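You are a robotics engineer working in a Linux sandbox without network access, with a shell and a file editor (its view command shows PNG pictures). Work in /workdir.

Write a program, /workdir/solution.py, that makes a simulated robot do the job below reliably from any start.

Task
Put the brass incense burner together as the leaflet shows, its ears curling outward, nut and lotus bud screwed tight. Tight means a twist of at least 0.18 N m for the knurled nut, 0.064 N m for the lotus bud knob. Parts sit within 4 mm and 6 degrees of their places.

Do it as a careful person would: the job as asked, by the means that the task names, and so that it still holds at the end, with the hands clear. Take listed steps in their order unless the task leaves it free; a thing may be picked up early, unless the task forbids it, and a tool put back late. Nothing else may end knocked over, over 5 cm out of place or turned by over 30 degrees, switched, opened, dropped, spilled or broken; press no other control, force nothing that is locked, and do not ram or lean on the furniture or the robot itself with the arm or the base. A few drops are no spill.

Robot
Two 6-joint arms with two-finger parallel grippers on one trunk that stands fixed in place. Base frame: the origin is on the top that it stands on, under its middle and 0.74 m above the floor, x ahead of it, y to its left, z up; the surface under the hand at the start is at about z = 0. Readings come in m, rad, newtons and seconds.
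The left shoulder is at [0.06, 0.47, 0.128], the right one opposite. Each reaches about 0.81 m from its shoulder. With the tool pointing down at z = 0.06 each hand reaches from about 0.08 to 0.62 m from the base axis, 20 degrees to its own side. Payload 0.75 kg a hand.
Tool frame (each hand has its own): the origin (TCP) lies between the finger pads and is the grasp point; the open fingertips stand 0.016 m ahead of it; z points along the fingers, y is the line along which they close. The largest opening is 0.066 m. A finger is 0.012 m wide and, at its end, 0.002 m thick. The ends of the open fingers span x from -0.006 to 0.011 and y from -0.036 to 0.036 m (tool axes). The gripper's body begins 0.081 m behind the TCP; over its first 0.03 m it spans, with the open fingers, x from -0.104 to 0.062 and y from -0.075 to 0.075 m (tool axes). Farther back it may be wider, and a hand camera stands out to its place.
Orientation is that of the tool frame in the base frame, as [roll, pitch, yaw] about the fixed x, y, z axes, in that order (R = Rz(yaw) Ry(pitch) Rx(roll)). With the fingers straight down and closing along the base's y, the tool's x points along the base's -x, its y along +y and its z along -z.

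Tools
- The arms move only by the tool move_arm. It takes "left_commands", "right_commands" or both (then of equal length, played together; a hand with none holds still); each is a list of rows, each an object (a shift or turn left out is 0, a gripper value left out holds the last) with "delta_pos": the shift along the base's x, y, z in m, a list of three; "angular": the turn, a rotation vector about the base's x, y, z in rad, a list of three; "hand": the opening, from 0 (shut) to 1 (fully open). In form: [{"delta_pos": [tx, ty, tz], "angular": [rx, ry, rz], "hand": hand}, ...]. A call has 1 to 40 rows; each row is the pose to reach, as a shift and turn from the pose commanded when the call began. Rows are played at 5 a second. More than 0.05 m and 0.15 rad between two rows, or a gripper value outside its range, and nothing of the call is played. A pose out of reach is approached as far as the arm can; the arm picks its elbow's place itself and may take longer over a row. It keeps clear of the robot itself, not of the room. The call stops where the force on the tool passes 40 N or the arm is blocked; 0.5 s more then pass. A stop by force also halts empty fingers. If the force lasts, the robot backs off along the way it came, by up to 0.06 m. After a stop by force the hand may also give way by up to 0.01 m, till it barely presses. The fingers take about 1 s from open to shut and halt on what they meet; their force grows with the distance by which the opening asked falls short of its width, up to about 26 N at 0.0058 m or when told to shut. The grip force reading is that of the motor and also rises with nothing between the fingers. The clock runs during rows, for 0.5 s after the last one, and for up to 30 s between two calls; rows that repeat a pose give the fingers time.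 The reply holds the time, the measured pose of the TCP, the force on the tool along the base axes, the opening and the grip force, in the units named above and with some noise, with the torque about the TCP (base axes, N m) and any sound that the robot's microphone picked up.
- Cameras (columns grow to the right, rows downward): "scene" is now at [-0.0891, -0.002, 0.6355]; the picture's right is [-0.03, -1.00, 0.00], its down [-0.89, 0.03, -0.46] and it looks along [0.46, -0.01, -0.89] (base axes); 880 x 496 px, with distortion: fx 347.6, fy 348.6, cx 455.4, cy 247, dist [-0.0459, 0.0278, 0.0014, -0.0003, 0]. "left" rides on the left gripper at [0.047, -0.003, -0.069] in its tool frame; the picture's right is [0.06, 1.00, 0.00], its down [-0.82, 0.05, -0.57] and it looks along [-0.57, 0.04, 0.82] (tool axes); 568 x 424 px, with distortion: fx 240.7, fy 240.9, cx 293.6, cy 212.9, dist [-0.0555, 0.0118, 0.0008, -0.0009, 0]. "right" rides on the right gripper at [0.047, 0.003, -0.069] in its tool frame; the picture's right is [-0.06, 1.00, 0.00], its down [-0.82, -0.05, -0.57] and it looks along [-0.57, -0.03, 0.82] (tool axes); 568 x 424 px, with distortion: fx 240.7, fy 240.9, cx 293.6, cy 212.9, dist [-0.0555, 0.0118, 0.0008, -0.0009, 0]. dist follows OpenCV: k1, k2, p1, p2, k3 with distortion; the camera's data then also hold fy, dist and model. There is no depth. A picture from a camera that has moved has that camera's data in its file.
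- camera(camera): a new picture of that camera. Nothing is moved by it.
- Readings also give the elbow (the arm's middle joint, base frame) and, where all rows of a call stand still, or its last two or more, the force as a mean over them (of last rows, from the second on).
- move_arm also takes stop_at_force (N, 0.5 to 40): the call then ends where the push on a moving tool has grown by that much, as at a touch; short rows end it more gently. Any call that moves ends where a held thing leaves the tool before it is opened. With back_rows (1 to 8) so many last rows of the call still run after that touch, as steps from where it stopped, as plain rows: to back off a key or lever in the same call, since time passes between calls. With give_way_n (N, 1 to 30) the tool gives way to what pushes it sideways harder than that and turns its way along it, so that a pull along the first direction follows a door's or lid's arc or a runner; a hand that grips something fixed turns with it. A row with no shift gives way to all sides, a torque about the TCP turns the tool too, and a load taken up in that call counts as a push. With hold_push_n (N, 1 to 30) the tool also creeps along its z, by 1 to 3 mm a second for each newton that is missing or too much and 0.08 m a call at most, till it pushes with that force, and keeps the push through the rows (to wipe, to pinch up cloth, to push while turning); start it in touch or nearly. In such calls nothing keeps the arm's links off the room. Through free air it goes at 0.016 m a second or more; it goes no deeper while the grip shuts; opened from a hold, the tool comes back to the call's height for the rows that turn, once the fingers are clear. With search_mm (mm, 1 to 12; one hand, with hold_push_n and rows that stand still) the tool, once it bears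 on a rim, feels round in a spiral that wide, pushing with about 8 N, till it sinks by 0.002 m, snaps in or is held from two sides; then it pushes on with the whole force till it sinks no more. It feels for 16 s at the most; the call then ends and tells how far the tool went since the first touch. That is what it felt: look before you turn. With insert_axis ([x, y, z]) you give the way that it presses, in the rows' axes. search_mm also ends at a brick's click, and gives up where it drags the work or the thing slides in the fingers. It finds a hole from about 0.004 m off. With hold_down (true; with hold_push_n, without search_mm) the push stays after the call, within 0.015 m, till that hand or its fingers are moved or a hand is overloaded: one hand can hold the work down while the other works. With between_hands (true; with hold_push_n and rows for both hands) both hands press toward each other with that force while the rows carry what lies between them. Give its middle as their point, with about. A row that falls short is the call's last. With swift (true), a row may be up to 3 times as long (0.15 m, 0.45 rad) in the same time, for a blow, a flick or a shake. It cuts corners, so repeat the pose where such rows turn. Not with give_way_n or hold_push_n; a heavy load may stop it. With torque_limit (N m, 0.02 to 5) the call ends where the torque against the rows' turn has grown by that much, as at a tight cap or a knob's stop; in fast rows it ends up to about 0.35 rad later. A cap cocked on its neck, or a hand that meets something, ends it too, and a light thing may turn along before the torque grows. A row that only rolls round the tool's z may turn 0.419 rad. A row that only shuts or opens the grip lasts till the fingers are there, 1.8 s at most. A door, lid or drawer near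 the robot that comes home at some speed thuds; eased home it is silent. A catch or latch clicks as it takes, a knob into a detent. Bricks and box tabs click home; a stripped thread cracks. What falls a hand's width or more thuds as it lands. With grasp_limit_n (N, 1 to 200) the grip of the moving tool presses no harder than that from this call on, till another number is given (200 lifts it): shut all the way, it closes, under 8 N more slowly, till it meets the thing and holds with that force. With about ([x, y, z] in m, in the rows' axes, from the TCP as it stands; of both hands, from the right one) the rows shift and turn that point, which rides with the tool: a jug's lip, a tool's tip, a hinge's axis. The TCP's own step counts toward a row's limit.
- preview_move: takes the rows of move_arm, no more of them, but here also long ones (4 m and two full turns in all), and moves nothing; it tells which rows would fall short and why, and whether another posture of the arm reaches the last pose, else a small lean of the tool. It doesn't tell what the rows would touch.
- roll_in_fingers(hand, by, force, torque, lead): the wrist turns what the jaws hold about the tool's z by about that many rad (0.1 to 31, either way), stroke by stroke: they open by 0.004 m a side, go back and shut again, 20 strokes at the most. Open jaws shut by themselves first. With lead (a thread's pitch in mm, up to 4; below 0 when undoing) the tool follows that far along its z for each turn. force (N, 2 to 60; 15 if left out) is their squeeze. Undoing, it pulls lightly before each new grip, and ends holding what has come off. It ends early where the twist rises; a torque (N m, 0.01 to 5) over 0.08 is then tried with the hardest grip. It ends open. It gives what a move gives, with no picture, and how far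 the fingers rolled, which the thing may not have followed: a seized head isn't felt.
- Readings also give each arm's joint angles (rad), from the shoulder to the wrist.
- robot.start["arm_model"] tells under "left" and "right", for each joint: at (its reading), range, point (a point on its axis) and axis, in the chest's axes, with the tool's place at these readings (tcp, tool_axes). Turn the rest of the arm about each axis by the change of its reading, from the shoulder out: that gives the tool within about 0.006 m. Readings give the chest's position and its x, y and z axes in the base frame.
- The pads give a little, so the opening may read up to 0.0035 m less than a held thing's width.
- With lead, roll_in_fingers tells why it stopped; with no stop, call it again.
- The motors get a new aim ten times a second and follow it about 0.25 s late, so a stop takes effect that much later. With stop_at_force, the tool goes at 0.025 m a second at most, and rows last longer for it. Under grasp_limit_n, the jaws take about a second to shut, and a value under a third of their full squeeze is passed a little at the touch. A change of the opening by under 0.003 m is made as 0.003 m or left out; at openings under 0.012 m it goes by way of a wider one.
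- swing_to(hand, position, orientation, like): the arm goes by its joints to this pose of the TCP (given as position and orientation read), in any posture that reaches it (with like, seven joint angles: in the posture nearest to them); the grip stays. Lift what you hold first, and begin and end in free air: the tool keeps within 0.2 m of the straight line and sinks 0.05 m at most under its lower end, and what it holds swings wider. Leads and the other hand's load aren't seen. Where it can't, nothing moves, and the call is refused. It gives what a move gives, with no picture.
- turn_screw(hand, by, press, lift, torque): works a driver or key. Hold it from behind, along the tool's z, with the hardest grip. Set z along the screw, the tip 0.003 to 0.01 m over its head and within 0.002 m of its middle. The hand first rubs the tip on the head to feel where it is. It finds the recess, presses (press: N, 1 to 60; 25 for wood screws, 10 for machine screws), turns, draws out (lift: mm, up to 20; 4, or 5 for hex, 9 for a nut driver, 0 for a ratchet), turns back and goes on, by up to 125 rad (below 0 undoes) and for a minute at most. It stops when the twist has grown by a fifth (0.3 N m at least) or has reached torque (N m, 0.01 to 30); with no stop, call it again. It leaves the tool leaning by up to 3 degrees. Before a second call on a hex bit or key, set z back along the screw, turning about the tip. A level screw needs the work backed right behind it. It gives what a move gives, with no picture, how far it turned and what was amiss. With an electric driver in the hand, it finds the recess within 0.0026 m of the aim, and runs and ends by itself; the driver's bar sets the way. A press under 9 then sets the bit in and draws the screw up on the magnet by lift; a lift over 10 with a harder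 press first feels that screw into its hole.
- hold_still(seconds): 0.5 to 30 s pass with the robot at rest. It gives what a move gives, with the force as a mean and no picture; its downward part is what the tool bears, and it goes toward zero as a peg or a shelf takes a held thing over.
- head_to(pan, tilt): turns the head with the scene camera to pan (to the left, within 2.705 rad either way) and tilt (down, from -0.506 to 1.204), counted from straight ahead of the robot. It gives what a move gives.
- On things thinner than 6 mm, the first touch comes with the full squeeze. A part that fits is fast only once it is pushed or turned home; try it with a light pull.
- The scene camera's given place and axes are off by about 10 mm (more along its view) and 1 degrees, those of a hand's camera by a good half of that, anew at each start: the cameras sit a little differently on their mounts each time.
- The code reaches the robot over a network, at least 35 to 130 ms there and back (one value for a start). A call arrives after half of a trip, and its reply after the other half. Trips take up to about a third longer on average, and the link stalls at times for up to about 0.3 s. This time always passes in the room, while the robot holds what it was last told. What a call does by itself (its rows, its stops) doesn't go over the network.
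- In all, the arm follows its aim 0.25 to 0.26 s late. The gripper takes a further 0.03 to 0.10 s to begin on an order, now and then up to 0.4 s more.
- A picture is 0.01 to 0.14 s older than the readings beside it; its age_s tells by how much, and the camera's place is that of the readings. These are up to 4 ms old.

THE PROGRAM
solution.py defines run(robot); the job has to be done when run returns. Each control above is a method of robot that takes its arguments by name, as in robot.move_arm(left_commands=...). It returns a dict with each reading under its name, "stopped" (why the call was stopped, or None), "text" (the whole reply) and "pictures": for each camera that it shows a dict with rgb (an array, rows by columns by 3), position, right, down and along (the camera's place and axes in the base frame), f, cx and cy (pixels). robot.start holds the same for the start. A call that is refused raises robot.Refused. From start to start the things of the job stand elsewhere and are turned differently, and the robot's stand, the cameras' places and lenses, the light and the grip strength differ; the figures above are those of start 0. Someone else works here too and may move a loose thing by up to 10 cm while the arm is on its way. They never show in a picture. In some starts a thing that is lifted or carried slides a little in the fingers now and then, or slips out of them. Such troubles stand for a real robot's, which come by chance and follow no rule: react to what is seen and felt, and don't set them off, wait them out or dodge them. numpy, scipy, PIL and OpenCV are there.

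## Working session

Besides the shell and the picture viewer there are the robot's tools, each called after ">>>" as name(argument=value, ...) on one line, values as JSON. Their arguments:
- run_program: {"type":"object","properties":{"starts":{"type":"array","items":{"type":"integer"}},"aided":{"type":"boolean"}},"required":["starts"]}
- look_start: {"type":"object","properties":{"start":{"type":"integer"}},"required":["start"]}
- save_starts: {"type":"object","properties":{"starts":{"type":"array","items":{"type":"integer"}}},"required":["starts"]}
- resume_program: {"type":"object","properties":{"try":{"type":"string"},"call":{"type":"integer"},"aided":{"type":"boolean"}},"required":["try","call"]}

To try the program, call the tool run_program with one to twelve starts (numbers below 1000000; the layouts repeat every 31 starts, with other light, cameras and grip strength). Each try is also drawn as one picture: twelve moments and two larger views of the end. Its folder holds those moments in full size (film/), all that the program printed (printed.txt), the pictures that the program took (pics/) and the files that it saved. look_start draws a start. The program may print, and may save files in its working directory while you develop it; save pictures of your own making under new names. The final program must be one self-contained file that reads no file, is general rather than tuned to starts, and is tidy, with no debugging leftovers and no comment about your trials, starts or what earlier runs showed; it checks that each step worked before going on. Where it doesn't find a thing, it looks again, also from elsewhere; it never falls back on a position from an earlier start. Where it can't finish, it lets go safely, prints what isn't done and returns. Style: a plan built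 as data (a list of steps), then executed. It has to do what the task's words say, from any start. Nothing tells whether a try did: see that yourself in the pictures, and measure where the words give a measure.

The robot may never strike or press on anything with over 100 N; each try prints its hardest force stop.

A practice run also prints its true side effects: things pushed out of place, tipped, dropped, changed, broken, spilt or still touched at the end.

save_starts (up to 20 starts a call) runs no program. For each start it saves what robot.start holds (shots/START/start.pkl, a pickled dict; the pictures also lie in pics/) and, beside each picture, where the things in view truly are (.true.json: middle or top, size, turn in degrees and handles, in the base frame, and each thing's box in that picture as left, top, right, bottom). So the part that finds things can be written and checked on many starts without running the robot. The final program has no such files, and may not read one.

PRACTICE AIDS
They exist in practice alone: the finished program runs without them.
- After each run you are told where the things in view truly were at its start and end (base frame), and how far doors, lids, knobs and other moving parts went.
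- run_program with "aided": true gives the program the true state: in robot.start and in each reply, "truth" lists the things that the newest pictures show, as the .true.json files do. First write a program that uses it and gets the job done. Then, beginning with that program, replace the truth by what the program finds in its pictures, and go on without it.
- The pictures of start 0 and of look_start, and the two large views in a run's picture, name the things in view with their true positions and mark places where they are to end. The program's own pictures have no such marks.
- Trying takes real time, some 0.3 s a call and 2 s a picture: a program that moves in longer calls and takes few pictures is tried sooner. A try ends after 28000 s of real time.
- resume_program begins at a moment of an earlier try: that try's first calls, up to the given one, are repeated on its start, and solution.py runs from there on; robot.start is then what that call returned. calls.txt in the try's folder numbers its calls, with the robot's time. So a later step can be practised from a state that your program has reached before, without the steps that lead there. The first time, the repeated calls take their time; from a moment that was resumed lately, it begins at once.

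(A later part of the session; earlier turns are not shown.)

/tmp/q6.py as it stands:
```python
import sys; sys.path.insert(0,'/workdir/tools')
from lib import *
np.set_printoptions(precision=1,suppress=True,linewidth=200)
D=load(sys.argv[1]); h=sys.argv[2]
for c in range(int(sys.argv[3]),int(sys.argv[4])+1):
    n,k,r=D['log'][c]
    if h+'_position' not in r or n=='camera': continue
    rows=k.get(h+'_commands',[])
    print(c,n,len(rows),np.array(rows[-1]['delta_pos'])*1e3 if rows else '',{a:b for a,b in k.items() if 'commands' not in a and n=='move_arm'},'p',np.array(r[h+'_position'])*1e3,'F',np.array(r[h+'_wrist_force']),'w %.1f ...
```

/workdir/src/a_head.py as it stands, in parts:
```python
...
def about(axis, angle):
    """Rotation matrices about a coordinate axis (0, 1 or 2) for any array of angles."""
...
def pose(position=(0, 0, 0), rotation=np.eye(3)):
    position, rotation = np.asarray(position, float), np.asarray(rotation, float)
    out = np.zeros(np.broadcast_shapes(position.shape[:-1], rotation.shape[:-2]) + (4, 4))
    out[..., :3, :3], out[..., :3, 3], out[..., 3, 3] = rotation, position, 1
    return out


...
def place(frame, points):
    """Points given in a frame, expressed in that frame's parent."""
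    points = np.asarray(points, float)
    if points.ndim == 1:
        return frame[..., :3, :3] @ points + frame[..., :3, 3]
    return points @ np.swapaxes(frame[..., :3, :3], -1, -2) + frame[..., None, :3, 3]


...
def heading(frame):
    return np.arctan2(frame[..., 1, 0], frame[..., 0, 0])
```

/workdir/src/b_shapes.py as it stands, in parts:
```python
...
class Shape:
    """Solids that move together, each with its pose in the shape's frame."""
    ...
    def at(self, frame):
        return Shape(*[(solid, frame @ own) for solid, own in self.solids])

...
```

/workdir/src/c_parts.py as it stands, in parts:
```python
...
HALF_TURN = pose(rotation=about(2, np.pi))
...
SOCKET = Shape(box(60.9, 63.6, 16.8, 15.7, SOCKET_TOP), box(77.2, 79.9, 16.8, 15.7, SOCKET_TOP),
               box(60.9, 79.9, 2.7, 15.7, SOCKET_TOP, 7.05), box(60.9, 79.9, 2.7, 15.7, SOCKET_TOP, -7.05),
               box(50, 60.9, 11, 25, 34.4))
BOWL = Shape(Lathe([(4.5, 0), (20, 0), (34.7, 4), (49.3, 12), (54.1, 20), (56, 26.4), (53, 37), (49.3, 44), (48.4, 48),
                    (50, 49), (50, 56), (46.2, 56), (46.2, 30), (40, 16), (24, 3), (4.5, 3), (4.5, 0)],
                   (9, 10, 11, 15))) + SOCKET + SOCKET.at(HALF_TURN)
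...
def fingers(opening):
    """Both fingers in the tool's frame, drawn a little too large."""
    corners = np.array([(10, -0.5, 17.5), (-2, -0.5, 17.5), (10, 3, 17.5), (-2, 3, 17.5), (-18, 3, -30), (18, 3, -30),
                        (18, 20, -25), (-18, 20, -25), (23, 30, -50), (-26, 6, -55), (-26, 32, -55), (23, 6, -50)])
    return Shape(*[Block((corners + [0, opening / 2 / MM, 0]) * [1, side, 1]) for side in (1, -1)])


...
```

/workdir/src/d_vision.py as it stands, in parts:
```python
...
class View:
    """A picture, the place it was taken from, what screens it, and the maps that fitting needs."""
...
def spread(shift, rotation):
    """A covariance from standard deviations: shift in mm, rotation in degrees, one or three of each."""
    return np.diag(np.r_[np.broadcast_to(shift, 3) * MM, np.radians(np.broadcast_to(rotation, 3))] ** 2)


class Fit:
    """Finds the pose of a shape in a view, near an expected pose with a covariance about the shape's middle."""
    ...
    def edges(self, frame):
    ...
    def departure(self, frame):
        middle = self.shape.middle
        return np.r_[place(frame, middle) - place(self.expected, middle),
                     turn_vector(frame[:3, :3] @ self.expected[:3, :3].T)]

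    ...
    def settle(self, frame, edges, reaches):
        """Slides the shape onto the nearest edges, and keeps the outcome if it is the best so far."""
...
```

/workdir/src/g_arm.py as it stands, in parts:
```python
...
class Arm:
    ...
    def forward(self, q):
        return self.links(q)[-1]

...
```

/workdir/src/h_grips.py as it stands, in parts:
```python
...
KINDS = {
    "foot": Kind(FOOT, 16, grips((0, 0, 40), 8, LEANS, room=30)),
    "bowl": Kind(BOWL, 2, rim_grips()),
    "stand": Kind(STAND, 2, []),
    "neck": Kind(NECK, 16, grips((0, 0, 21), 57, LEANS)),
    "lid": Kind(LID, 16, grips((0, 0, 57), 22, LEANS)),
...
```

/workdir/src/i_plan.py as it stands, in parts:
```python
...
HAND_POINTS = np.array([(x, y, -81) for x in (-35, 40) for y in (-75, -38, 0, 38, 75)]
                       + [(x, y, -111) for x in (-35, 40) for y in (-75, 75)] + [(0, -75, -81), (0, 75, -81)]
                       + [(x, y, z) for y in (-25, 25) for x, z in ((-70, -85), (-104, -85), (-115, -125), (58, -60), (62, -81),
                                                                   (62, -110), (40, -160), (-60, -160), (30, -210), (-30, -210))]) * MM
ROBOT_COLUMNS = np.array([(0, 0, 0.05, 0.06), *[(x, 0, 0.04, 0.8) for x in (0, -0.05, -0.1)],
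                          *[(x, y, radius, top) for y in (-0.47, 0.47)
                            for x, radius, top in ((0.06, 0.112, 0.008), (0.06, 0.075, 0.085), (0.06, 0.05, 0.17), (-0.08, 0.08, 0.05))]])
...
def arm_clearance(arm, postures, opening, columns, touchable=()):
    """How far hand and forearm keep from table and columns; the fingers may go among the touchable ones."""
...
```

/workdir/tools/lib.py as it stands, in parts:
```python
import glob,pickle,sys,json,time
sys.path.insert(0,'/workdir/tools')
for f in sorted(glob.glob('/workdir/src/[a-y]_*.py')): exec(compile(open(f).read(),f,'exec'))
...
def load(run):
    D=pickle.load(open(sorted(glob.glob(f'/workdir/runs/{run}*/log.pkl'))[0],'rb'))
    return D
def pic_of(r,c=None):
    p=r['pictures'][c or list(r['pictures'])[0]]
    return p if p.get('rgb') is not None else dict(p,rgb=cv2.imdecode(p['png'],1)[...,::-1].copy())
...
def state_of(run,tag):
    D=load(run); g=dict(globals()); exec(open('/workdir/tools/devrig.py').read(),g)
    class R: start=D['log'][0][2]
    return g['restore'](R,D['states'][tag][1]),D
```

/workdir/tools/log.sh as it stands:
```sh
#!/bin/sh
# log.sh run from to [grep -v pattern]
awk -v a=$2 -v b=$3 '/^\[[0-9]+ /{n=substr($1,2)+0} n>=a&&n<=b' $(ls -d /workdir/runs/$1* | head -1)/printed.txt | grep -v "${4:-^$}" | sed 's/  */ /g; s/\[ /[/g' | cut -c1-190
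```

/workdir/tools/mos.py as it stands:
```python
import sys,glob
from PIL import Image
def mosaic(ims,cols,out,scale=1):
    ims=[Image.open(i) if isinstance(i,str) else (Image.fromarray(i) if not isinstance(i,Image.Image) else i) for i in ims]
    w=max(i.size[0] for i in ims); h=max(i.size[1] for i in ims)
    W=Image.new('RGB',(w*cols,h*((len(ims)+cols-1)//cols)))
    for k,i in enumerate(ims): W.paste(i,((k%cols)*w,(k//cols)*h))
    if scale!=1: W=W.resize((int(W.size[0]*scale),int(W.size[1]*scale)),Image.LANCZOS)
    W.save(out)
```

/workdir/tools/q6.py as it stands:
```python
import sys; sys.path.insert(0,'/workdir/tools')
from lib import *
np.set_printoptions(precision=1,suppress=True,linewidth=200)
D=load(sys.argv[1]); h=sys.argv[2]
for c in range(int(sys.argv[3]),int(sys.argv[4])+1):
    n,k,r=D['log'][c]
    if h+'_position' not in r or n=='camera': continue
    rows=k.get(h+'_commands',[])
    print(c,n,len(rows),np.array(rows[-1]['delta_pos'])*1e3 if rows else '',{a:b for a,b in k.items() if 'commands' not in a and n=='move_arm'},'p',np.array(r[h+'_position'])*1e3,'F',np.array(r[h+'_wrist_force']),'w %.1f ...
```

```bash
cd /workdir; python tools/q6.py 024_start1 right 125 128;  python tools/q6.py 024_start11 right 108 114; python tools/q6.py 024_start14 left 148 153; sh tools/log.sh 024_start14 20 30 | cut -c1-140; python - <<'E'
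import sys; sys.path.insert(0,'/workdir/tools')
from lib import *
D=load('024_start2'); last=None
for c,(n,k,r) in enumerate(D['log']):
    e=sorted([o['centre'] for o in r.get('truth',[]) if 'ear' in o['name'] and 'stand' not in o['name'] and o['centre'][1]>.12])
    if c>375 and e and (last is None or np.abs(np.subtract(e[-1],last)).max()>.003): print(c,n,list(k)[:2],e); last=e[-1]
for run,c in (('024_start11',113),('024_start14',152)):
    print([l for l in load(run)['log'][c][2]['text'].split('\n') if 'reach' in l])
E
grep "== mark" runs/024_start2/printed.txt | tail -8
```

```text
125 move_arm 23 [ 19.8 174.8  82.1] {} p [298.5  18.5 165.1] F [ -9.4 -20.8 -10.7] w 5.0 q [1.13, 0.84, 0.45, -0.05, 1.89, 0.92] 
127 move_arm 4 [-59.1  -1.4   4.9] {} p [267.8  20.1 133.9] F [ -8.7 -21.2  -6.2] w 4.3 q [1.19, 0.78, 0.68, -0.04, 1.78, 0.98] stopped in row 4 (right hand):
128 swing_to 0  {} p [267.9  20.5 134.3] F [-0.7 -1.4 -0.9] w 4.3 q [1.19, 0.78, 0.68, -0.04, 1.78, 0.98] 
108 move_arm 0  {} p [ 275.8 -411.6  248.7] F [ 2.1  0.6 -0.6] w 65.5 q [0.22, -0.48, 1.96, 0.06, 1.61, 0.24] 
109 move_arm 15 [ -68.4  217.7 -160.9] {} p [ 208.2 -194.7   91.7] F [2.3 0.1 6.1] w 65.5 q [1.05, -0.04, 2.09, 0.05, 1.09, 0.02] 
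111 move_arm 37 [-14.9 -67.1  -6.2] {} p [ 190.  -261.1   80.3] F [ 6.   7.1 -0.5] w 52.5 q [0.73, -0.58, 2.8, 0.92, 0.45, 1.89] 
113 move_arm 3 [  1.1   6.6 -33.8] {} p [ 190.  -261.2   80.3] F [ 6.1  6.2 -1.6] w 52.5 q [0.73, -0.58, 2.8, 0.91, 0.45, 1.9] 
114 swing_to 0  {} p [ 189.7 -261.6   80. ] F [-1.3  3.3 -3.2] w 52.5 q [0.73, -0.58, 2.8, 0.91, 0.45, 1.89] 
148 move_arm 21 [28.1 53.1 -2.3] {} p [101.4 323.7  80.9] F [ 3.9 -6.2 -0.8] w 53.0 q [0.94, -0.39, 2.53, 0.28, 1.28, 0.59] 
150 move_arm 3 [ -5.7   2.6 -28.3] {} p [ 97.8 325.4  58.1] F [ 2.1 -0.9  5.9] w 53.0 q [0.95, -0.35, 2.59, 0.3, 1.18, 0.57] 
152 move_arm 3 [ -4.5   1.8 -19.5] {} p [ 97.6 325.6  57.9] F [1.1 0.1 4.7] w 53.0 q [0.95, -0.35, 2.59, 0.3, 1.18, 0.57] 
153 swing_to 0  {} p [ 97.5 325.7  57.7] F [-1.1  3.2  2.4] w 53.0 q [0.95, -0.35, 2.59, 0.3, 1.18, 0.57] 
[21 34s] fit r foot q 0.83 n 389 s 3 [-0.1 0.4 0.9] [-0. 0.2 2.5]
[21 34s] foot err [1.2 1. 0.2] tilt 0
[23 35s] fit r foot q 0.82 n 424 s 4 [0.3 -0.1 0.8] [-0.1 0.1 -5.4]
[23 35s] foot err [1.3 1.2 0.2] tilt 0
[24 40s] JUMP foot [0.128, 0.046, 0.04] [0.168, -0.001, 0.04] tilt 0
[29 45s] fit r foot q 0.81 n 334 s 39 [15.6 18.1 -0.9] [-0. 0.1 -0.1]
[29 45s] foot err [-12.8 -16.8 0.2] tilt 0
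[29 45s] LOSE foot see
[29 45s] TROUBLE the foot is not where it was ['set_out', 'slide', 'see', 'lose']
[29 45s] BACK OUT
376 move_arm ['right_commands'] [[0.233, 0.253, 0.005]]
["right hand out of reach, approached as far as the arm can: row 1 (row 1: the arm would meet the robot's body; short by 0.021 m and 0.035 rad)"]
["left hand out of reach, approached as far as the arm can: row 1 (row 1: the arm would meet the robot's body; short by 0.01 m and 0.0 rad)"]
[394 613s] == mark in neck
[412 640s] == mark put_on cup
[424 654s] == mark in cup
[449 685s] == mark put_on lid
[462 706s] == mark in lid
[490 742s] == mark screw bud
[505 762s] == mark in bud
[584 889s] == mark tighten bud
```

```bash
cd /workdir; sh tools/log.sh 024_start2 296 333 "fit r bowl\|fit l bowl\|^\[[0-9]* [0-9]*s\] *bowl err [^|]*$" | cut -c1-140; python - <<'E'
import sys; sys.path.insert(0,'/workdir/tools')
from lib import *
D=load('024_start2'); last=None
for c,(n,k,r) in enumerate(D['log']):
    e=sorted([o['centre'] for o in r.get('truth',[]) if 'ear' in o['name'] and 'stand' not in o['name'] and o['centre'][1]>.12])
    if c>300 and e and (last is None or np.abs(np.subtract(e[-1],last)).max()>.01): print(c,n,list(k)[:2],e, [l for l in r['text'].split('\n') if 'heard' in l]); last=e[-1]
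E
```

```text
[299 471s] fit r first ear q 0.53 n 212 s 1 [-0.4 -0.3 -0.6] [-0.2 1.3 0.9]
[299 471s] first ear err [0.8 -1. -0.1] tilt 1
[299 471s] == mark in first ear
[299 471s] FIT IN first ear
[301 478s] fit r first ear q 0.58 n 212 s 0 [0.1 0.1 -0.4] [-0.1 0.1 -0.4]
[301 478s] first ear err [2.1 0.4 1.9] tilt 2 | bowl err [3.2 1.1 0.2] tilt 0
[305 488s] WATCHER [47.2 -185.4 90.7]
[307 488s] fit l first ear q 0.41 n 116 s 7 [-1.1 -1.6 -0.3] [-1.9 1.6 3.6]
[307 488s] bowl err [3.2 -0.7 0.2] tilt 0 | first ear err [2.8 -1.6 0.2] tilt 2
[313 494s] fit l first ear q 0.43 n 118 s 4 [-0. -1. -1.5] [-1.2 1.9 1.7]
[313 494s] bowl err [3. -1.1 0.2] tilt 0 | first ear err [2.7 -2. -0.3] tilt 2
[325 508s] lower from 25.6 to -6.0: at -5.4 side [-0.3 0.4] F [-0.1 -1. 1.2]
[327 508s] fit l first ear q 0.33 n 73 s 2 [-1. 0.6 -1. ] [1. -1.2 -0.1]
[327 508s] bowl err [3.5 -1.2 0.2] tilt 0 | first ear err [2.6 -0.2 0.6] tilt 1
[332 514s] fit l first ear q 0.06 n 115 s 23 [-0.5 1.2 -2.6] [-1.7 -0.5 2.1]
[332 514s] bowl err [3.8 -1.3 0.2] tilt 0 | first ear err [-60.1 -91.3 116.8] tilt 89
[333 520s] == mark put_on second ear
302 move_arm ['right_commands'] [[0.171, 0.165, 0.182]] []
303 move_arm ['right_commands'] [[0.168, 0.16, 0.141]] []
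304 move_arm ['right_commands'] [[0.168, 0.163, 0.157]] []
308 move_arm ['right_commands'] [[0.168, 0.164, 0.14]] []
310 move_arm ['right_commands'] [[0.169, 0.163, 0.156]] []
315 move_arm ['right_commands'] [[0.169, 0.164, 0.146]] []
320 move_arm ['right_commands'] [[0.169, 0.163, 0.134]] []
322 move_arm ['right_commands'] [[0.17, 0.162, 0.118]] []
329 move_arm ['right_commands'] [[0.231, 0.253, 0.006]] []
```

```bash
cd /workdir; grep regrip runs/024_start2/printed.txt | head -14 | sed 's/in hand.*{/{/' | cut -c1-140; cat > /tmp/x.py <<'E'
import sys; sys.path.insert(0,'/workdir/tools')
from lib import *
SOCKETS=SOCKET+SOCKET.at(HALF_TURN)
for run in ('024_start2','024_start5','024_start30'):
    D=load(run); truth=None; k=0; T={}
    for c,(n,_,r) in enumerate(D['log']):
        for o in r.get('truth',[]):
            if o['name'].endswith('bowl'): truth=o
        T[c]=truth
    Ns=[N for N in D['notes'] if N['name']=='bowl' and not N['held'] and N['frame'][2,3]>.04]
    for N in Ns[::2]:
        v=View(pic_of(D['log'][N['call']][2]),N['cam'],screen=sum((fingers(w).at(t) for w,t in N['hands']),Shape()))
        oth=sum([KINDS[k.split()[-1]].shape.at(f) for k,f in N['world'].items() if k!='bowl' and np.linalg.norm((f-N['frame'])[:2,3])<.11],Shape(BOWL.solids[0]).at(N['frame']))
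        t=time.time(); qs=[]; yaws=np.arange(-90,90,6)
        for y in yaws:
            f=Fit(v,SOCKETS,N['frame']@pose(rotation=about(2,np.radians(y))),spread(.5,[.3,.3,4]),oth); f.settle(f.frame,f.edges(f.frame),(6,4,3,2)); qs.append((f.quality,f.count,y+np.degrees(f.departure(f.frame)[5])))
        qs=np.array(qs); b=qs[:,0].argmax(); err=(T[N['call']]['yaw']-np.degrees(heading(N['frame']))+90)%180-90
        print(run[4:],N['call'],'true %.0f'%err,'at0 %.2f n%d'%tuple(qs[15,:2]),'best %.2f n%d %.0f'%tuple(qs[b]),'rival %.2f'%qs[abs(qs[:,2]-err)>8,0].max(),'%.1fs'%(time.time()-t))
E
OMP_NUM_THREADS=1 python /tmp/x.py
```

```text
[225 348s]   regrip h 70.5 {'nut': (0.09, -144.0), 'bowl': (0.088, 105.0), 'foot': (0.04, 103.0)}
[231 360s]   regrip h 69.6 {'nut': (0.089, -91.0), 'bowl': (0.088, 105.0), 'foot': (0.04, 103.0)}
[237 372s]   regrip h 68.9 {'nut': (0.088, -40.0), 'bowl': (0.088, 105.0), 'foot': (0.04, 103.0)}
[243 385s]   regrip h 67.7 {'nut': (0.087, 12.0), 'bowl': (0.088, 104.0), 'foot': (0.04, 102.0)}
[249 398s]   regrip h 66.7 {'nut': (0.086, 66.0), 'bowl': (0.088, 103.0), 'foot': (0.04, 101.0)}
[255 410s]   regrip h 65.8 {'nut': (0.085, 122.0), 'bowl': (0.088, 102.0), 'foot': (0.04, 100.0)}
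[263 424s]   regrip h 64.8 {'nut': (0.084, 175.0), 'bowl': (0.088, 102.0), 'foot': (0.04, 100.0)}
[270 434s]   regrip h 63.4 {'nut': (0.083, -7.0), 'bowl': (0.088, 101.0), 'foot': (0.04, 99.0)}
[278 443s]   regrip h 63.2 {'nut': (0.083, -7.0), 'bowl': (0.088, 101.0), 'foot': (0.04, 99.0)}
[533 799s]   regrip h 66.6 {'bud': (0.209, 93.0), 'lid': (0.157, -107.0), 'foot': (0.04, 99.0)}
[542 814s]   regrip h 65.5 {'bud': (0.208, 145.0), 'lid': (0.157, -107.0), 'foot': (0.04, 99.0)}
[549 827s]   regrip h 64.4 {'bud': (0.207, -164.0), 'lid': (0.157, -107.0), 'foot': (0.04, 99.0)}
[558 842s]   regrip h 63.1 {'bud': (0.206, -115.0), 'lid': (0.156, -109.0), 'foot': (0.04, 99.0)}
[565 856s]   regrip h 62.2 {'bud': (0.205, -63.0), 'lid': (0.157, -111.0), 'foot': (0.04, 99.0)}
start2 153 true -0 at0 0.50 n94 best 0.50 n94 -0 rival 0.38 0.4s
start2 196 true 0 at0 0.54 n93 best 0.54 n93 0 rival 0.08 0.4s
start2 221 true -0 at0 0.08 n7 best 0.08 n7 0 rival 0.07 0.4s
start2 236 true -1 at0 0.08 n2 best 0.15 n22 6 rival 0.14 0.5s
start2 248 true -5 at0 0.00 n3 best 0.10 n167 84 rival 0.10 0.4s
start2 260 true -7 at0 0.00 n3 best 0.09 n165 84 rival 0.09 0.4s
start2 277 true -20 at0 0.01 n28 best 0.15 n198 -19 rival 0.13 0.5s
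start2 306 true -20 at0 0.06 n28 best 0.38 n8 -20 rival 0.11 0.3s
start2 312 true -18 at0 0.03 n17 best 0.10 n16 6 rival 0.10 0.3s
start2 326 true -21 at0 0.11 n25 best 0.56 n70 -5 rival 0.56 0.3s
start2 332 true -17 at0 0.06 n169 best 0.43 n134 -16 rival 0.15 0.3s
start2 354 true -11 at0 0.07 n137 best 0.57 n173 -11 rival 0.07 0.5s
start2 360 true 0 at0 0.53 n129 best 0.53 n129 -0 rival 0.07 0.5s
start2 373 true -0 at0 0.54 n136 best 0.54 n136 -0 rival 0.12 0.6s
start2 379 true -0 at0 0.48 n236 best 0.48 n236 -0 rival 0.18 0.4s
start2 399 true -0 at0 0.00 n0 best 0.19 n10 -19 rival 0.19 0.4s
start2 412 true -0 at0 0.49 n68 best 0.49 n68 -0 rival 0.09 0.5s
start5 145 true -0 at0 0.58 n349 best 0.58 n349 0 rival 0.15 0.4s
start5 163 true 0 at0 0.52 n236 best 0.52 n236 0 rival 0.04 0.5s
start5 182 true -0 at0 0.49 n51 best 0.49 n51 0 rival 0.22 0.5s
start5 194 true 0 at0 0.45 n42 best 0.45 n42 -0 rival 0.07 0.5s
start5 208 true 0 at0 0.42 n35 best 0.42 n35 -0 rival 0.06 0.5s
start5 222 true 0 at0 0.46 n43 best 0.46 n43 -0 rival 0.06 0.5s
start5 239 true 0 at0 0.54 n135 best 0.54 n135 -0 rival 0.05 0.5s
start5 269 true 0 at0 0.54 n166 best 0.54 n166 -0 rival 0.06 0.5s
start5 275 true 0 at0 0.57 n146 best 0.57 n146 -0 rival 0.06 0.5s
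start5 287 true -0 at0 0.55 n116 best 0.55 n116 0 rival 0.08 0.5s
start5 293 true -0 at0 0.46 n203 best 0.46 n203 0 rival 0.18 0.4s
start5 314 true -1 at0 0.56 n163 best 0.56 n163 0 rival 0.05 0.5s
start5 320 true -0 at0 0.56 n153 best 0.56 n153 -0 rival 0.07 0.5s
start5 326 true -0 at0 0.51 n160 best 0.51 n160 -0 rival 0.08 0.5s
start5 335 true -0 at0 0.58 n115 best 0.58 n115 -0 rival 0.10 0.5s
start5 341 true -0 at0 0.48 n209 best 0.48 n209 -0 rival 0.19 0.4s
start5 361 true -1 at0 0.37 n24 best 0.37 n24 0 rival 0.20 0.4s
start5 377 true -1 at0 0.48 n151 best 0.48 n151 0 rival 0.14 0.4s
start30 120 true 0 at0 0.43 n284 best 0.43 n284 -0 rival 0.16 0.4s
start30 170 true 0 at0 0.50 n263 best 0.50 n263 -0 rival 0.04 0.5s
start30 188 true 0 at0 0.54 n220 best 0.54 n220 0 rival 0.06 0.5s
start30 204 true 0 at0 0.54 n219 best 0.54 n219 0 rival 0.05 0.5s
start30 220 true -0 at0 0.55 n201 best 0.55 n201 0 rival 0.05 0.5s
start30 234 true 0 at0 0.55 n199 best 0.55 n199 0 rival 0.06 0.5s
start30 251 true 1 at0 0.41 n174 best 0.41 n174 -0 rival 0.04 0.5s
start30 278 true -0 at0 0.56 n154 best 0.56 n154 0 rival 0.09 0.5s
start30 283 true -0 at0 0.67 n213 best 0.67 n213 -0 rival 0.11 0.5s
start30 293 true 0 at0 0.65 n137 best 0.65 n137 -0 rival 0.08 0.5s
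start30 299 true 0 at0 0.35 n162 best 0.35 n162 0 rival 0.13 0.3s
start30 321 true 0 at0 0.52 n153 best 0.52 n153 0 rival 0.05 0.5s
start30 324 true 0 at0 0.52 n149 best 0.52 n149 -0 rival 0.13 0.5s
start30 332 true 0 at0 0.48 n93 best 0.48 n93 0 rival 0.09 0.5s
start30 338 true 0 at0 0.36 n104 best 0.36 n104 -0 rival 0.12 0.4s
start30 363 true 0 at0 0.46 n51 best 0.46 n51 0 rival 0.07 0.5s
start30 375 true -0 at0 0.42 n69 best 0.42 n69 -0 rival 0.13 0.5s
```

```bash
cd /workdir; python - <<'E'
import glob,re,collections,numpy as np,sys
H=collections.defaultdict(list)
for f in glob.glob('runs/02[014]*/printed.txt'):
    part=None;last=None
    for l in open(f):
        m=re.search(r'FIT IN (.*)',l)
        if m: part=m[1].split()[-1]; last=None
        m=re.search(r'lower from ([\d.]+) to ([-\d.]+): at ([-\d.]+)',l)
        if m and part and float(m[2])>-11: H[part].append(float(m[3]))
        if 'mark put_on' in l or 'mark screw' in l or 'mark clear' in l: part=None
for k,v in H.items(): print(k,sorted(v))
sys.path.insert(0,'tools')
from lib import *
Q=[]
for run in sorted(glob.glob('runs/02[14]*')):
    D=load(run[5:])
    for n,k,r in D['log']:
        if n=='move_arm' and set(k)<= {'left_commands','right_commands'}:
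            h=list(k)[0][:-9]
            if len(k[h+'_commands'])>2: Q.append((r[h+'_joint angles'][3],np.linalg.norm(r[h+'_wrist_force'])))
Q=np.array(Q)
for a in np.arange(.3,1.6,.1):
    s=Q[(Q[:,0]>=a)&(Q[:,0]<a+.1),1]
    if len(s): print('%.1f'%a,len(s),np.percentile(s,[50,90,100]))
w,_=state_of('024_start11','screw nut')
for q,op in (([0.73,-0.58,2.8,0.92,0.45,1.89],.053),([0.95,-0.35,2.59,0.3,1.18,0.57],.053)):
    a=w.arms[1]; q=np.array(q); T=a.forward(q); P=place(T,HAND_POINTS); d=np.hypot(*(P-a.shoulder)[:,:2].T); k=d.argsort()[:3]; print(arm_clearance(a,q[None],op,ROBOT_COLUMNS),HAND_POINTS[k]*1e3,d[k],P[k,2])
E
```

```text
stem [1.1, 1.5, 1.5, 1.5, 1.6, 1.7, 1.8, 1.8, 1.9, 1.9, 2.0, 2.1, 2.4, 2.5, 2.7]
bowl [-1.8, -1.3, -1.0, -0.8, 0.2, 0.4, 0.4, 0.5, 0.6, 0.7, 1.0, 1.1, 1.9, 2.3, 4.5, 22.9]
nut [5.2, 5.5, 7.1, 7.2, 7.6, 7.7, 7.7, 7.7, 7.8, 7.8, 7.9, 7.9, 8.0, 8.1]
ear [-5.4, -5.2, -0.2, 0.7, 0.8, 0.9, 1.5, 1.6, 1.8, 1.8, 2.0, 2.0, 2.1, 2.1, 2.2, 2.5, 3.0, 3.4, 4.3, 6.8, 9.4, 17.2, 17.4, 17.6, 18.3, 19.4, 19.6, 20.3, 21.6, 21.7, 21.8, 22.1, 22.8, 24.0, 25.5]
neck [-0.8, -0.6, -0.3, -0.3, 0.3, 0.3, 0.4, 0.5, 2.5, 4.0]
cup [1.0, 1.5, 1.7, 1.9, 2.0, 2.2, 2.4, 2.9, 3.8]
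lid [2.1, 2.6, 2.6, 2.8, 2.9, 3.1, 3.2, 3.4, 4.1]
bud [3.7, 4.2, 4.9, 6.4, 6.4, 6.5, 6.7, 6.9, 9.5, 9.9, 10.8]
0.3 4 [17.38 20.31 20.64]
0.4 16 [23.89 33.48 36.11]
0.5 15 [24.15 38.72 39.46]
0.6 23 [24.67 28.24 37.35]
0.7 30 [22.91 26.95 36.72]
0.8 49 [21.92 25.51 27.35]
0.9 84 [18.72 23.29 25.19]
1.0 145 [10.16 21.23 29.48]
1.1 147 [ 9.37 18.99 23.3 ]
1.2 101 [ 8.22 17.93 38.36]
1.3 166 [ 8.79 15.32 19.36]
1.4 158 [ 9.32 15.12 21.33]
1.5 120 [ 5.64 14.18 20.49]
[0.] [[-115.  -25. -125.]
 [ -30.  -25. -210.]
 [ -60.  -25. -160.]] [0.1 0.1 0.1] [0.1 0.2 0.2]
[0.] [[  40.  -75.  -81.]
 [  40.  -75. -111.]
 [  40.  -38.  -81.]] [0.1 0.1 0.1] [0.1 0.2 0.1]
```

```bash
cd /workdir; wc -l src/*.py; cat src/h_grips.py src/i_plan.py
```

```text
    89 src/a_head.py
   137 src/b_shapes.py
    65 src/c_parts.py
   250 src/d_vision.py
   122 src/e_survey.py
    78 src/f_belief.py
   193 src/g_arm.py
   101 src/h_grips.py
   216 src/i_plan.py
   286 src/j_world.py
   480 src/k_work.py
    41 src/l_main.py
  2058 total

# ---------------------------------------------------------------- how each part lies and is held

def tool_at(position, yaw, pitch=0.0):
    """The tool pointing down, or by pitch toward yaw; it closes across that direction."""
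    return pose(position, about(2, yaw) @ about(1, np.pi - pitch))


@dataclass
class Grip:
    frame: np.ndarray
    width: float
    opening: float
    cost: float


def grips(point, width, pitches, yaws=(0,), depth=8, aside=2, room=26, cost=0.0, best=0):
    """Grips that put a point of the part (mm) between the pads, this far ahead of the TCP and beside it."""
    return [Grip(tool_at(np.array(point) * MM, np.radians(yaw), np.radians(pitch)) @ pose([-aside * MM, 0, -depth * MM]),
                 width * MM, min((width + room) * MM, FULL_OPENING), cost + min(abs(pitch - best) / 45, 1) ** 2)
            for yaw in yaws for pitch in pitches]


def rim_grips():
    return [Grip(pose(rotation=about(2, np.radians(angle))) @ grip.frame, grip.width, grip.opening, grip.cost)
            for angle in (45, 68, 90, 112, 135) for grip in grips((48.1, 0, 51), 3.8, (-25, 0, 25), (90, -90), room=24)]


class Kind:
    """A sort of part: its shape, its symmetry, its grips, the ways it can lie on the table,
    and the share by which a fit may misjudge its distance."""

    def __init__(self, shape, symmetry, grip_list, rests=(np.eye(4),), fallen=(), haze=0.008):
        self.shape, self.grips, self.rests, self.fallen, self.haze = shape, grip_list, list(rests), list(fallen), haze
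        self.round = symmetry > 2
        self.spins = pose(rotation=about(2, np.arange(symmetry) * 2 * np.pi / symmetry))

    def yaws(self, rest, count):
        """The turns about the upright that make a difference to this way of lying."""
        return np.arange(1 if self.round and abs(rest[2, 2]) > 0.99 else count) * 2 * np.pi / count


def small_part_grips(height, width, length):
    """From above on the axis for screwing, at a slant for standing it up, and by its ends where there is no room."""
    by_ends = pose(length / 2 * MM * UP, about(0, np.pi / 2))
    return (grips((0, 0, height), width, [0], depth=5, aside=0)
            + grips((0, 0, height), width, (-135, -112, -90, -68, -46, -40, 45, 51, 57, 68, 90, 112, 135), depth=9)
            + [Grip(by_ends @ grip.frame, grip.width, grip.opening, 3) for grip in grips((0, 0, 0), length, [0], room=20)])


LEANS = (-30, -15, 0, 15, 30, 45)
KINDS = {
    "foot": Kind(FOOT, 16, grips((0, 0, 40), 8, LEANS, room=30)),
    "bowl": Kind(BOWL, 2, rim_grips()),
    "stand": Kind(STAND, 2, []),
    "neck": Kind(NECK, 16, grips((0, 0, 21), 57, LEANS)),
    "lid": Kind(LID, 16, grips((0, 0, 57), 22, LEANS)),
    "cup": Kind(CUP, 16, grips((0, 0, 32), 55, LEANS[:-1])),
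    "stem": Kind(STEM, 16, grips((0, 0, 18), 50.4, LEANS, depth=5)),
    "nut": Kind(NUT, 16, small_part_grips(28.5, 26.6, 39), [lying(13.3, 19.5), np.eye(4)], haze=0.02),
    "bud": Kind(BUD, 16, small_part_grips(18.5, 27, 41), [lying(13.3, 21), np.eye(4)], haze=0.06),
    "ear": Kind(EAR, 1, grips((2, 0, 38), 7.6, (-45, *LEANS), depth=6) + grips((2, 0, 38), 7.6, (-45, *LEANS), [180], depth=6, cost=1.5), [], haze=0.015),
}


class Thing(Body):
    """A part, or the ears' stand: its parent is what it sits on, or the arm that holds it."""

    def __init__(self, belief, name):
        super().__init__(belief)
        self.name, self.kind = name, KINDS[name.split()[-1]]
        self.shape, self.grip, self.failed = self.kind.shape, None, []
        self.inspected, self.seated = True, False

    @property
    def middle(self):
        return place(self.frame, self.shape.middle)

    @property
    def solid(self):
        return self.shape.at(self.frame)

    @property
    def root(self):
        return self.parent.root if isinstance(self.parent, Thing) else self

    @property
    def on_burner(self):
        return self.parent is not None and self.root.name == "foot" and not self.grip

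    @property
    def freedom(self):
        """How it may have moved unseen."""
        if self.grip:
            return spread([2.5, 1, 3], [3, 5, 3])
        if self.parent:
            return spread(1.5, [1.5, 1.5, 3])
        return spread([5, 5, 0.5], [0.3, 0.3, 6])

    def lay(self, frame, shift, rotation):
        self.put(None, frame, spread([shift, shift, 0.3], [0.2, 0.2, rotation]))

# ---------------------------------------------------------------- keeping clear, and choosing grips and ways

FINGER_POINTS = np.array([(x, side * y, z) for z, x0, x1, thick in ((15, -3, 9, 3), (-5, -10, 14, 8), (-30, -18, 20, 18), (-58, -27, 28, 28))
                          for x in (x0, x1) for y in (0, thick) for side in (1, -1)]) * MM
FINGER_SIDES = np.tile([[0, 0.5, 0], [0, -0.5, 0]], (len(FINGER_POINTS) // 2, 1))
HAND_POINTS = np.array([(x, y, -81) for x in (-35, 40) for y in (-75, -38, 0, 38, 75)]
                       + [(x, y, -111) for x in (-35, 40) for y in (-75, 75)] + [(0, -75, -81), (0, 75, -81)]
                       + [(x, y, z) for y in (-25, 25) for x, z in ((-70, -85), (-104, -85), (-115, -125), (58, -60), (62, -81),
                                                                   (62, -110), (40, -160), (-60, -160), (30, -210), (-30, -210))]) * MM
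ROBOT_COLUMNS = np.array([(0, 0, 0.05, 0.06), *[(x, 0, 0.04, 0.8) for x in (0, -0.05, -0.1)],
                          *[(x, y, radius, top) for y in (-0.47, 0.47)
                            for x, radius, top in ((0.06, 0.112, 0.008), (0.06, 0.075, 0.085), (0.06, 0.05, 0.17), (-0.08, 0.08, 0.05))]])
SPOTS = np.array([(x, y, 0) for x in np.arange(0.0, 0.5, 0.025) for y in np.arange(-0.45, 0.451, 0.025)])
BACK_OFF = 0.04
HOP_COST = 3.0
ELBOW_ROOM = 0.19
JOINT_STEP = np.array([0.06, 0.06, 0.07, 0.1, 0.1, 0.11])


def columns_of(shape):
    """Upright cylinders (x, y, radius, top) that cover a shape."""
    found = []
    for hull in shape.hulls:
        centre = (hull.min(0) + hull.max(0))[:2] / 2
        found.append((*centre, max(np.linalg.norm(hull[:, :2] - centre, axis=1).max(), 0.012), hull[:, 2].max()))
    kept = []
    for x, y, radius, top in sorted(found, key=lambda column: -column[2] - column[3]):
        if not any(np.hypot(x - a, y - b) + radius < r + 5 * MM and top < t + 3 * MM for a, b, r, t in kept):
            kept.append((x, y, radius, top))
    return np.array(kept)


def clearance(points, columns):
    """For each set of points, its least distance from the columns."""
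    least = np.full(points.shape[:-2], np.inf)
    for x, y, radius, top in columns:
        distance = np.maximum(np.hypot(points[..., 0] - x, points[..., 1] - y) - radius, points[..., 2] - top)
        least = np.minimum(least, distance.min(-1))
    return least


def room_at(spots, columns):
    return clearance(spots[:, None] - UP, columns)


def arm_clearance(arm, postures, opening, columns, touchable=()):
    """How far hand and forearm keep from table and columns; the fingers may go among the touchable ones."""
    links = arm.links(postures)
    hand = place(links[5], HAND_POINTS)
    tips = place(links[5], FINGER_POINTS + FINGER_SIDES * np.asarray(opening)[..., None, None])
    forearm = place(links[3], np.outer([0, -0.07, -0.14, -0.21, -0.28], UP))
    return np.min([clearance(hand, [*columns, *touchable]), hand[..., 2].min(-1) + 3 * MM, clearance(tips, columns) + 4 * MM,
                   3 * tips[..., 2].min(-1) + 8 * MM, clearance(forearm, [*columns, *touchable]) - 0.03], 0)


def arm_columns(arm):
    """Columns that cover a hand and its forearm where they are."""
    links = arm.links(arm.posture)
    hand = place(links[5], np.array([(0, 0, -10), (0, 0, -95), (-75, 0, -100), (45, 0, -85), (0, 0, -170)]) * MM)
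    points = np.r_[hand, place(links[3], np.outer([0, -0.1, -0.2], UP))]
    radii = [0.04, 0.08, 0.045, 0.03, 0.06, 0.04, 0.04, 0.04]
    return [(x, y, radius, z + radius) for (x, y, z), radius in zip(points, radii)]


def tight_cost(room):
    return np.where(room < 6 * MM, np.inf, (np.maximum(0.03 - room, 0) / 0.012) ** 2)


def posture_cost(q):
    margin = np.minimum(q - JOINT_LOW, JOINT_HIGH - q)
    cost = (np.maximum(1 - margin / [0.2, 0.2, 0.6, 0.5, 0.3, 0.4], 0) ** 2).sum(-1) + 0.03 * q[..., 5] ** 2 + 0.15 * q[..., 3] ** 2
    return np.where(margin.min(-1) < 0.04, np.inf, cost)


def backed_off(tools, distance=BACK_OFF):
    """Where the hand waits before it takes a thing, and after it has let go."""
    return shifted(tools, unit(UP - tools[..., :3, 2]) * distance)


def cheapest(index, costs, size):
    """The least cost for each value of the index."""
    out = np.full(size, np.inf)
    np.minimum.at(out, index, costs)
    return out


@dataclass
class Options:
    """Ways to hold a thing: in which of the poses asked, by which arm and grip, spun to which frame, at what cost."""
    state: np.ndarray
    hold: np.ndarray
    spin: np.ndarray
    frame: np.ndarray
    cost: np.ndarray


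@dataclass
class Move:
    """One carry: who holds the thing how, its frame before and after, and whether that is its goal."""
    arm: Arm
    grip: Grip
    start: np.ndarray
    end: np.ndarray
    final: bool
    cost: float


class Planner:
    """Chooses arm and grip and, where one grip cannot do it all, the places to set a thing down on the way."""

    def __init__(self, arms, thing, columns, burner):
        self.arms, self.thing, self.columns, self.burner = arms, thing, list(columns), list(burner)
        self.grips = thing.kind.grips + ([thing.grip] if thing.grip else [])
        self.holds = [(arm, grip) for arm in arms for grip in self.grips]

    def options(self, frames, lift=0.04, on_burner=False, upright=False):
        held = np.array([grip.frame for grip in self.grips])
        opening, extra = np.array([(grip.opening, grip.cost) for grip in self.grips]).T
        spun = frames[:, None] @ self.thing.kind.spins
        upward = np.einsum("sni,gij->sngj", spun[..., 2, :3], held[:, :3, :3])
        state, spin, grip = np.nonzero((upward[..., 2] < (-0.99 if upright else -0.5)) & (abs(upward[..., 1]) < 0.25))
        tools, found = spun[state, spin] @ held[grip], []
        obstacles = (self.columns, self.burner) if on_burner else (self.columns + self.burner, [])
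        for k, arm in enumerate(self.arms):
            postures = arm.backward(np.array([tools, backed_off(tools), shifted(tools, lift * UP)]))
            cost = posture_cost(postures).max(0) + extra[grip]
            ok = np.isfinite(cost)
            cost[ok] += tight_cost(arm_clearance(arm, postures[0, ok], opening[grip[ok]], *obstacles))
            ok = np.isfinite(cost)
            found.append((state[ok], k * len(held) + grip[ok], spin[ok], spun[state[ok], spin[ok]], cost[ok]))
        return Options(*map(np.concatenate, zip(*found)))

    def starts(self):
        """The ways to take the thing from where it is; those near a grip that failed cost more."""
        thing = self.thing
        if thing.grip:
            hold = (self.arms.index(thing.parent) + 1) * len(self.grips) - 1
            return Options(*np.array([[0], [hold], [0]]), thing.frame[None], np.zeros(1))
        starts = self.options(thing.frame[None], on_burner=thing.on_burner)
        for k, (hold, frame) in enumerate(zip(starts.hold, starts.frame)):
            arm, grip = self.holds[hold]
            starts.cost[k] += 3 * sum(arm is other and gap(frame @ grip.frame, tool)[1] < 0.3 for other, tool in thing.failed)
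        return starts

    def direct_costs(self, goals, lift):
        """For each goal on the burner, the cost of carrying the thing there in one grip."""
        starts, ends = self.starts(), self.options(goals, lift, on_burner=True)
        return cheapest(ends.state, ends.cost + cheapest(starts.hold, starts.cost, len(self.holds))[ends.hold], len(goals))

    def slide(self, goal):
        """The best way to hold the thing while it is drawn straight over the table to a goal."""
        start, spins = self.thing.frame, self.thing.kind.spins
        ways = self.options(between(start, goal, np.linspace(0, 1, 6)), lift=0)
        costs = np.full((6, len(self.holds), len(spins)), np.inf)
        costs[ways.state, ways.hold, ways.spin] = ways.cost
        hold, spin = np.unravel_index(costs.max(0).argmin(), costs.shape[1:])
        return Move(*self.holds[hold], start @ spins[spin], goal @ spins[spin], True, costs[:, hold, spin].max())

    def rests(self):
        """Poses on free spots of the table, and what each costs."""
        kind = self.thing.kind
        lies = np.array([pose(rotation=about(2, yaw)) @ rest for rest in kind.rests or [np.eye(4)] for yaw in kind.yaws(rest, 8)])
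        room = room_at(SPOTS, self.columns + self.burner) - np.linalg.norm(place(lies, kind.shape.corners)[..., :2], axis=2).max()
        cost = tight_cost(room - 6 * MM) + abs(SPOTS[:, 1]) + 10 * np.maximum(0.08 - room, 0)
        if self.burner:
            cost += 60 * np.maximum(ELBOW_ROOM - np.linalg.norm(SPOTS[:, :2] - self.burner[0][:2], axis=1), 0)
        spots = np.argsort(cost + 4 * abs(SPOTS[:, 1]))[:min(np.isfinite(cost).sum(), 1500 // len(lies))]
        return (pose(SPOTS[spots])[:, None] @ lies).reshape(-1, 4, 4), np.repeat(cost[spots], len(lies))

    def choose(self, goals, costs, **manner):
        """The first move on the cheapest way to one of the goals."""
        starts, ends = self.starts(), self.options(goals, **manner)
        hold, frame, cost = ends.hold, ends.frame, ends.cost + costs[ends.state]
        onward = cheapest(hold, cost, len(self.holds))
        if self.thing.kind.rests and not (starts.cost + onward[starts.hold] < 1.5 * HOP_COST).any():
            frames, spot_costs = self.rests()
            rests = self.options(frames)
            retaken = rests.cost + np.array([np.inf if grip is self.thing.grip else 0 for _, grip in self.holds])[rests.hold]
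            for _ in range(3):
                further = cheapest(rests.state, retaken + onward[rests.hold], len(frames)) + spot_costs + HOP_COST
                via = rests.cost + further[rests.state]
                onward = np.minimum(onward, cheapest(rests.hold, via, len(self.holds)))
            hold, frame, cost = np.r_[hold, rests.hold], np.r_[frame, rests.frame], np.r_[cost, via]
        total = starts.cost + onward[starts.hold]
        if not np.isfinite(total).any():
            raise Trouble(f"no way to bring the {self.thing.name} to its place")
        first = total.argmin()
        last = np.where(hold == starts.hold[first], cost, np.inf).argmin()
        return Move(*self.holds[starts.hold[first]], starts.frame[first], frame[last], last < len(ends.hold), total[first])


def route(arm, goal, opening, columns):
    """True postures that take the arm, and what it holds, to a pose past all columns."""
    def raised(frame, height):
        return np.clip(arm.backward(shifted(frame, max(height - frame[2, 3], 0) * UP)), JOINT_LOW + 0.05, JOINT_HIGH - 0.05)

    start, best = arm.frame, (np.inf, None)
    load = place(arm.load.local, arm.load.shape.corners[::3]) if arm.load else np.zeros((1, 3))
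    for height in (0, 0.1, 0.13, 0.16, 0.19, 0.22, 0.26, 0.3, 0.34):
        first, last = raised(start, height), raised(goal, height)
        middle = (first + last) / 2
        drawn_in = arm.backward(tool_at(arm.shoulder * [1, 1, 0] + [0.28 * np.cos(middle[0]), 0.28 * np.sin(middle[0]), height],
                                        middle[0] - middle[5]))
        for corners in ([first, last], [first, middle + [0, -0.25, 0.3, 0, -0.05, 0], last], [first, drawn_in, last]):
            corners = [arm.posture, *corners, arm.backward(goal)]
            postures = np.concatenate([np.linspace(a, b, int((abs(b - a) / JOINT_STEP).max()) + 2)[1:]
                                       for a, b in zip(corners, corners[1:]) if abs(b - a).max() > 0.005] or [corners[-1:]])
            carried = place(arm.forward(postures), load)
            room = np.min([arm_clearance(arm, postures, opening, columns), clearance(carried, columns), carried[..., 2].min(-1)], 0)
            cost = 0.05 * len(postures) + 3 * height + ((np.maximum(0.03 - room, 0) / 0.012) ** 3).sum()
            if cost < best[0] and within_limits(postures):
                best = cost, postures
    if best[1] is None:
        raise Trouble(f"the {arm.side} arm finds no way there")
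    return best[1]
```

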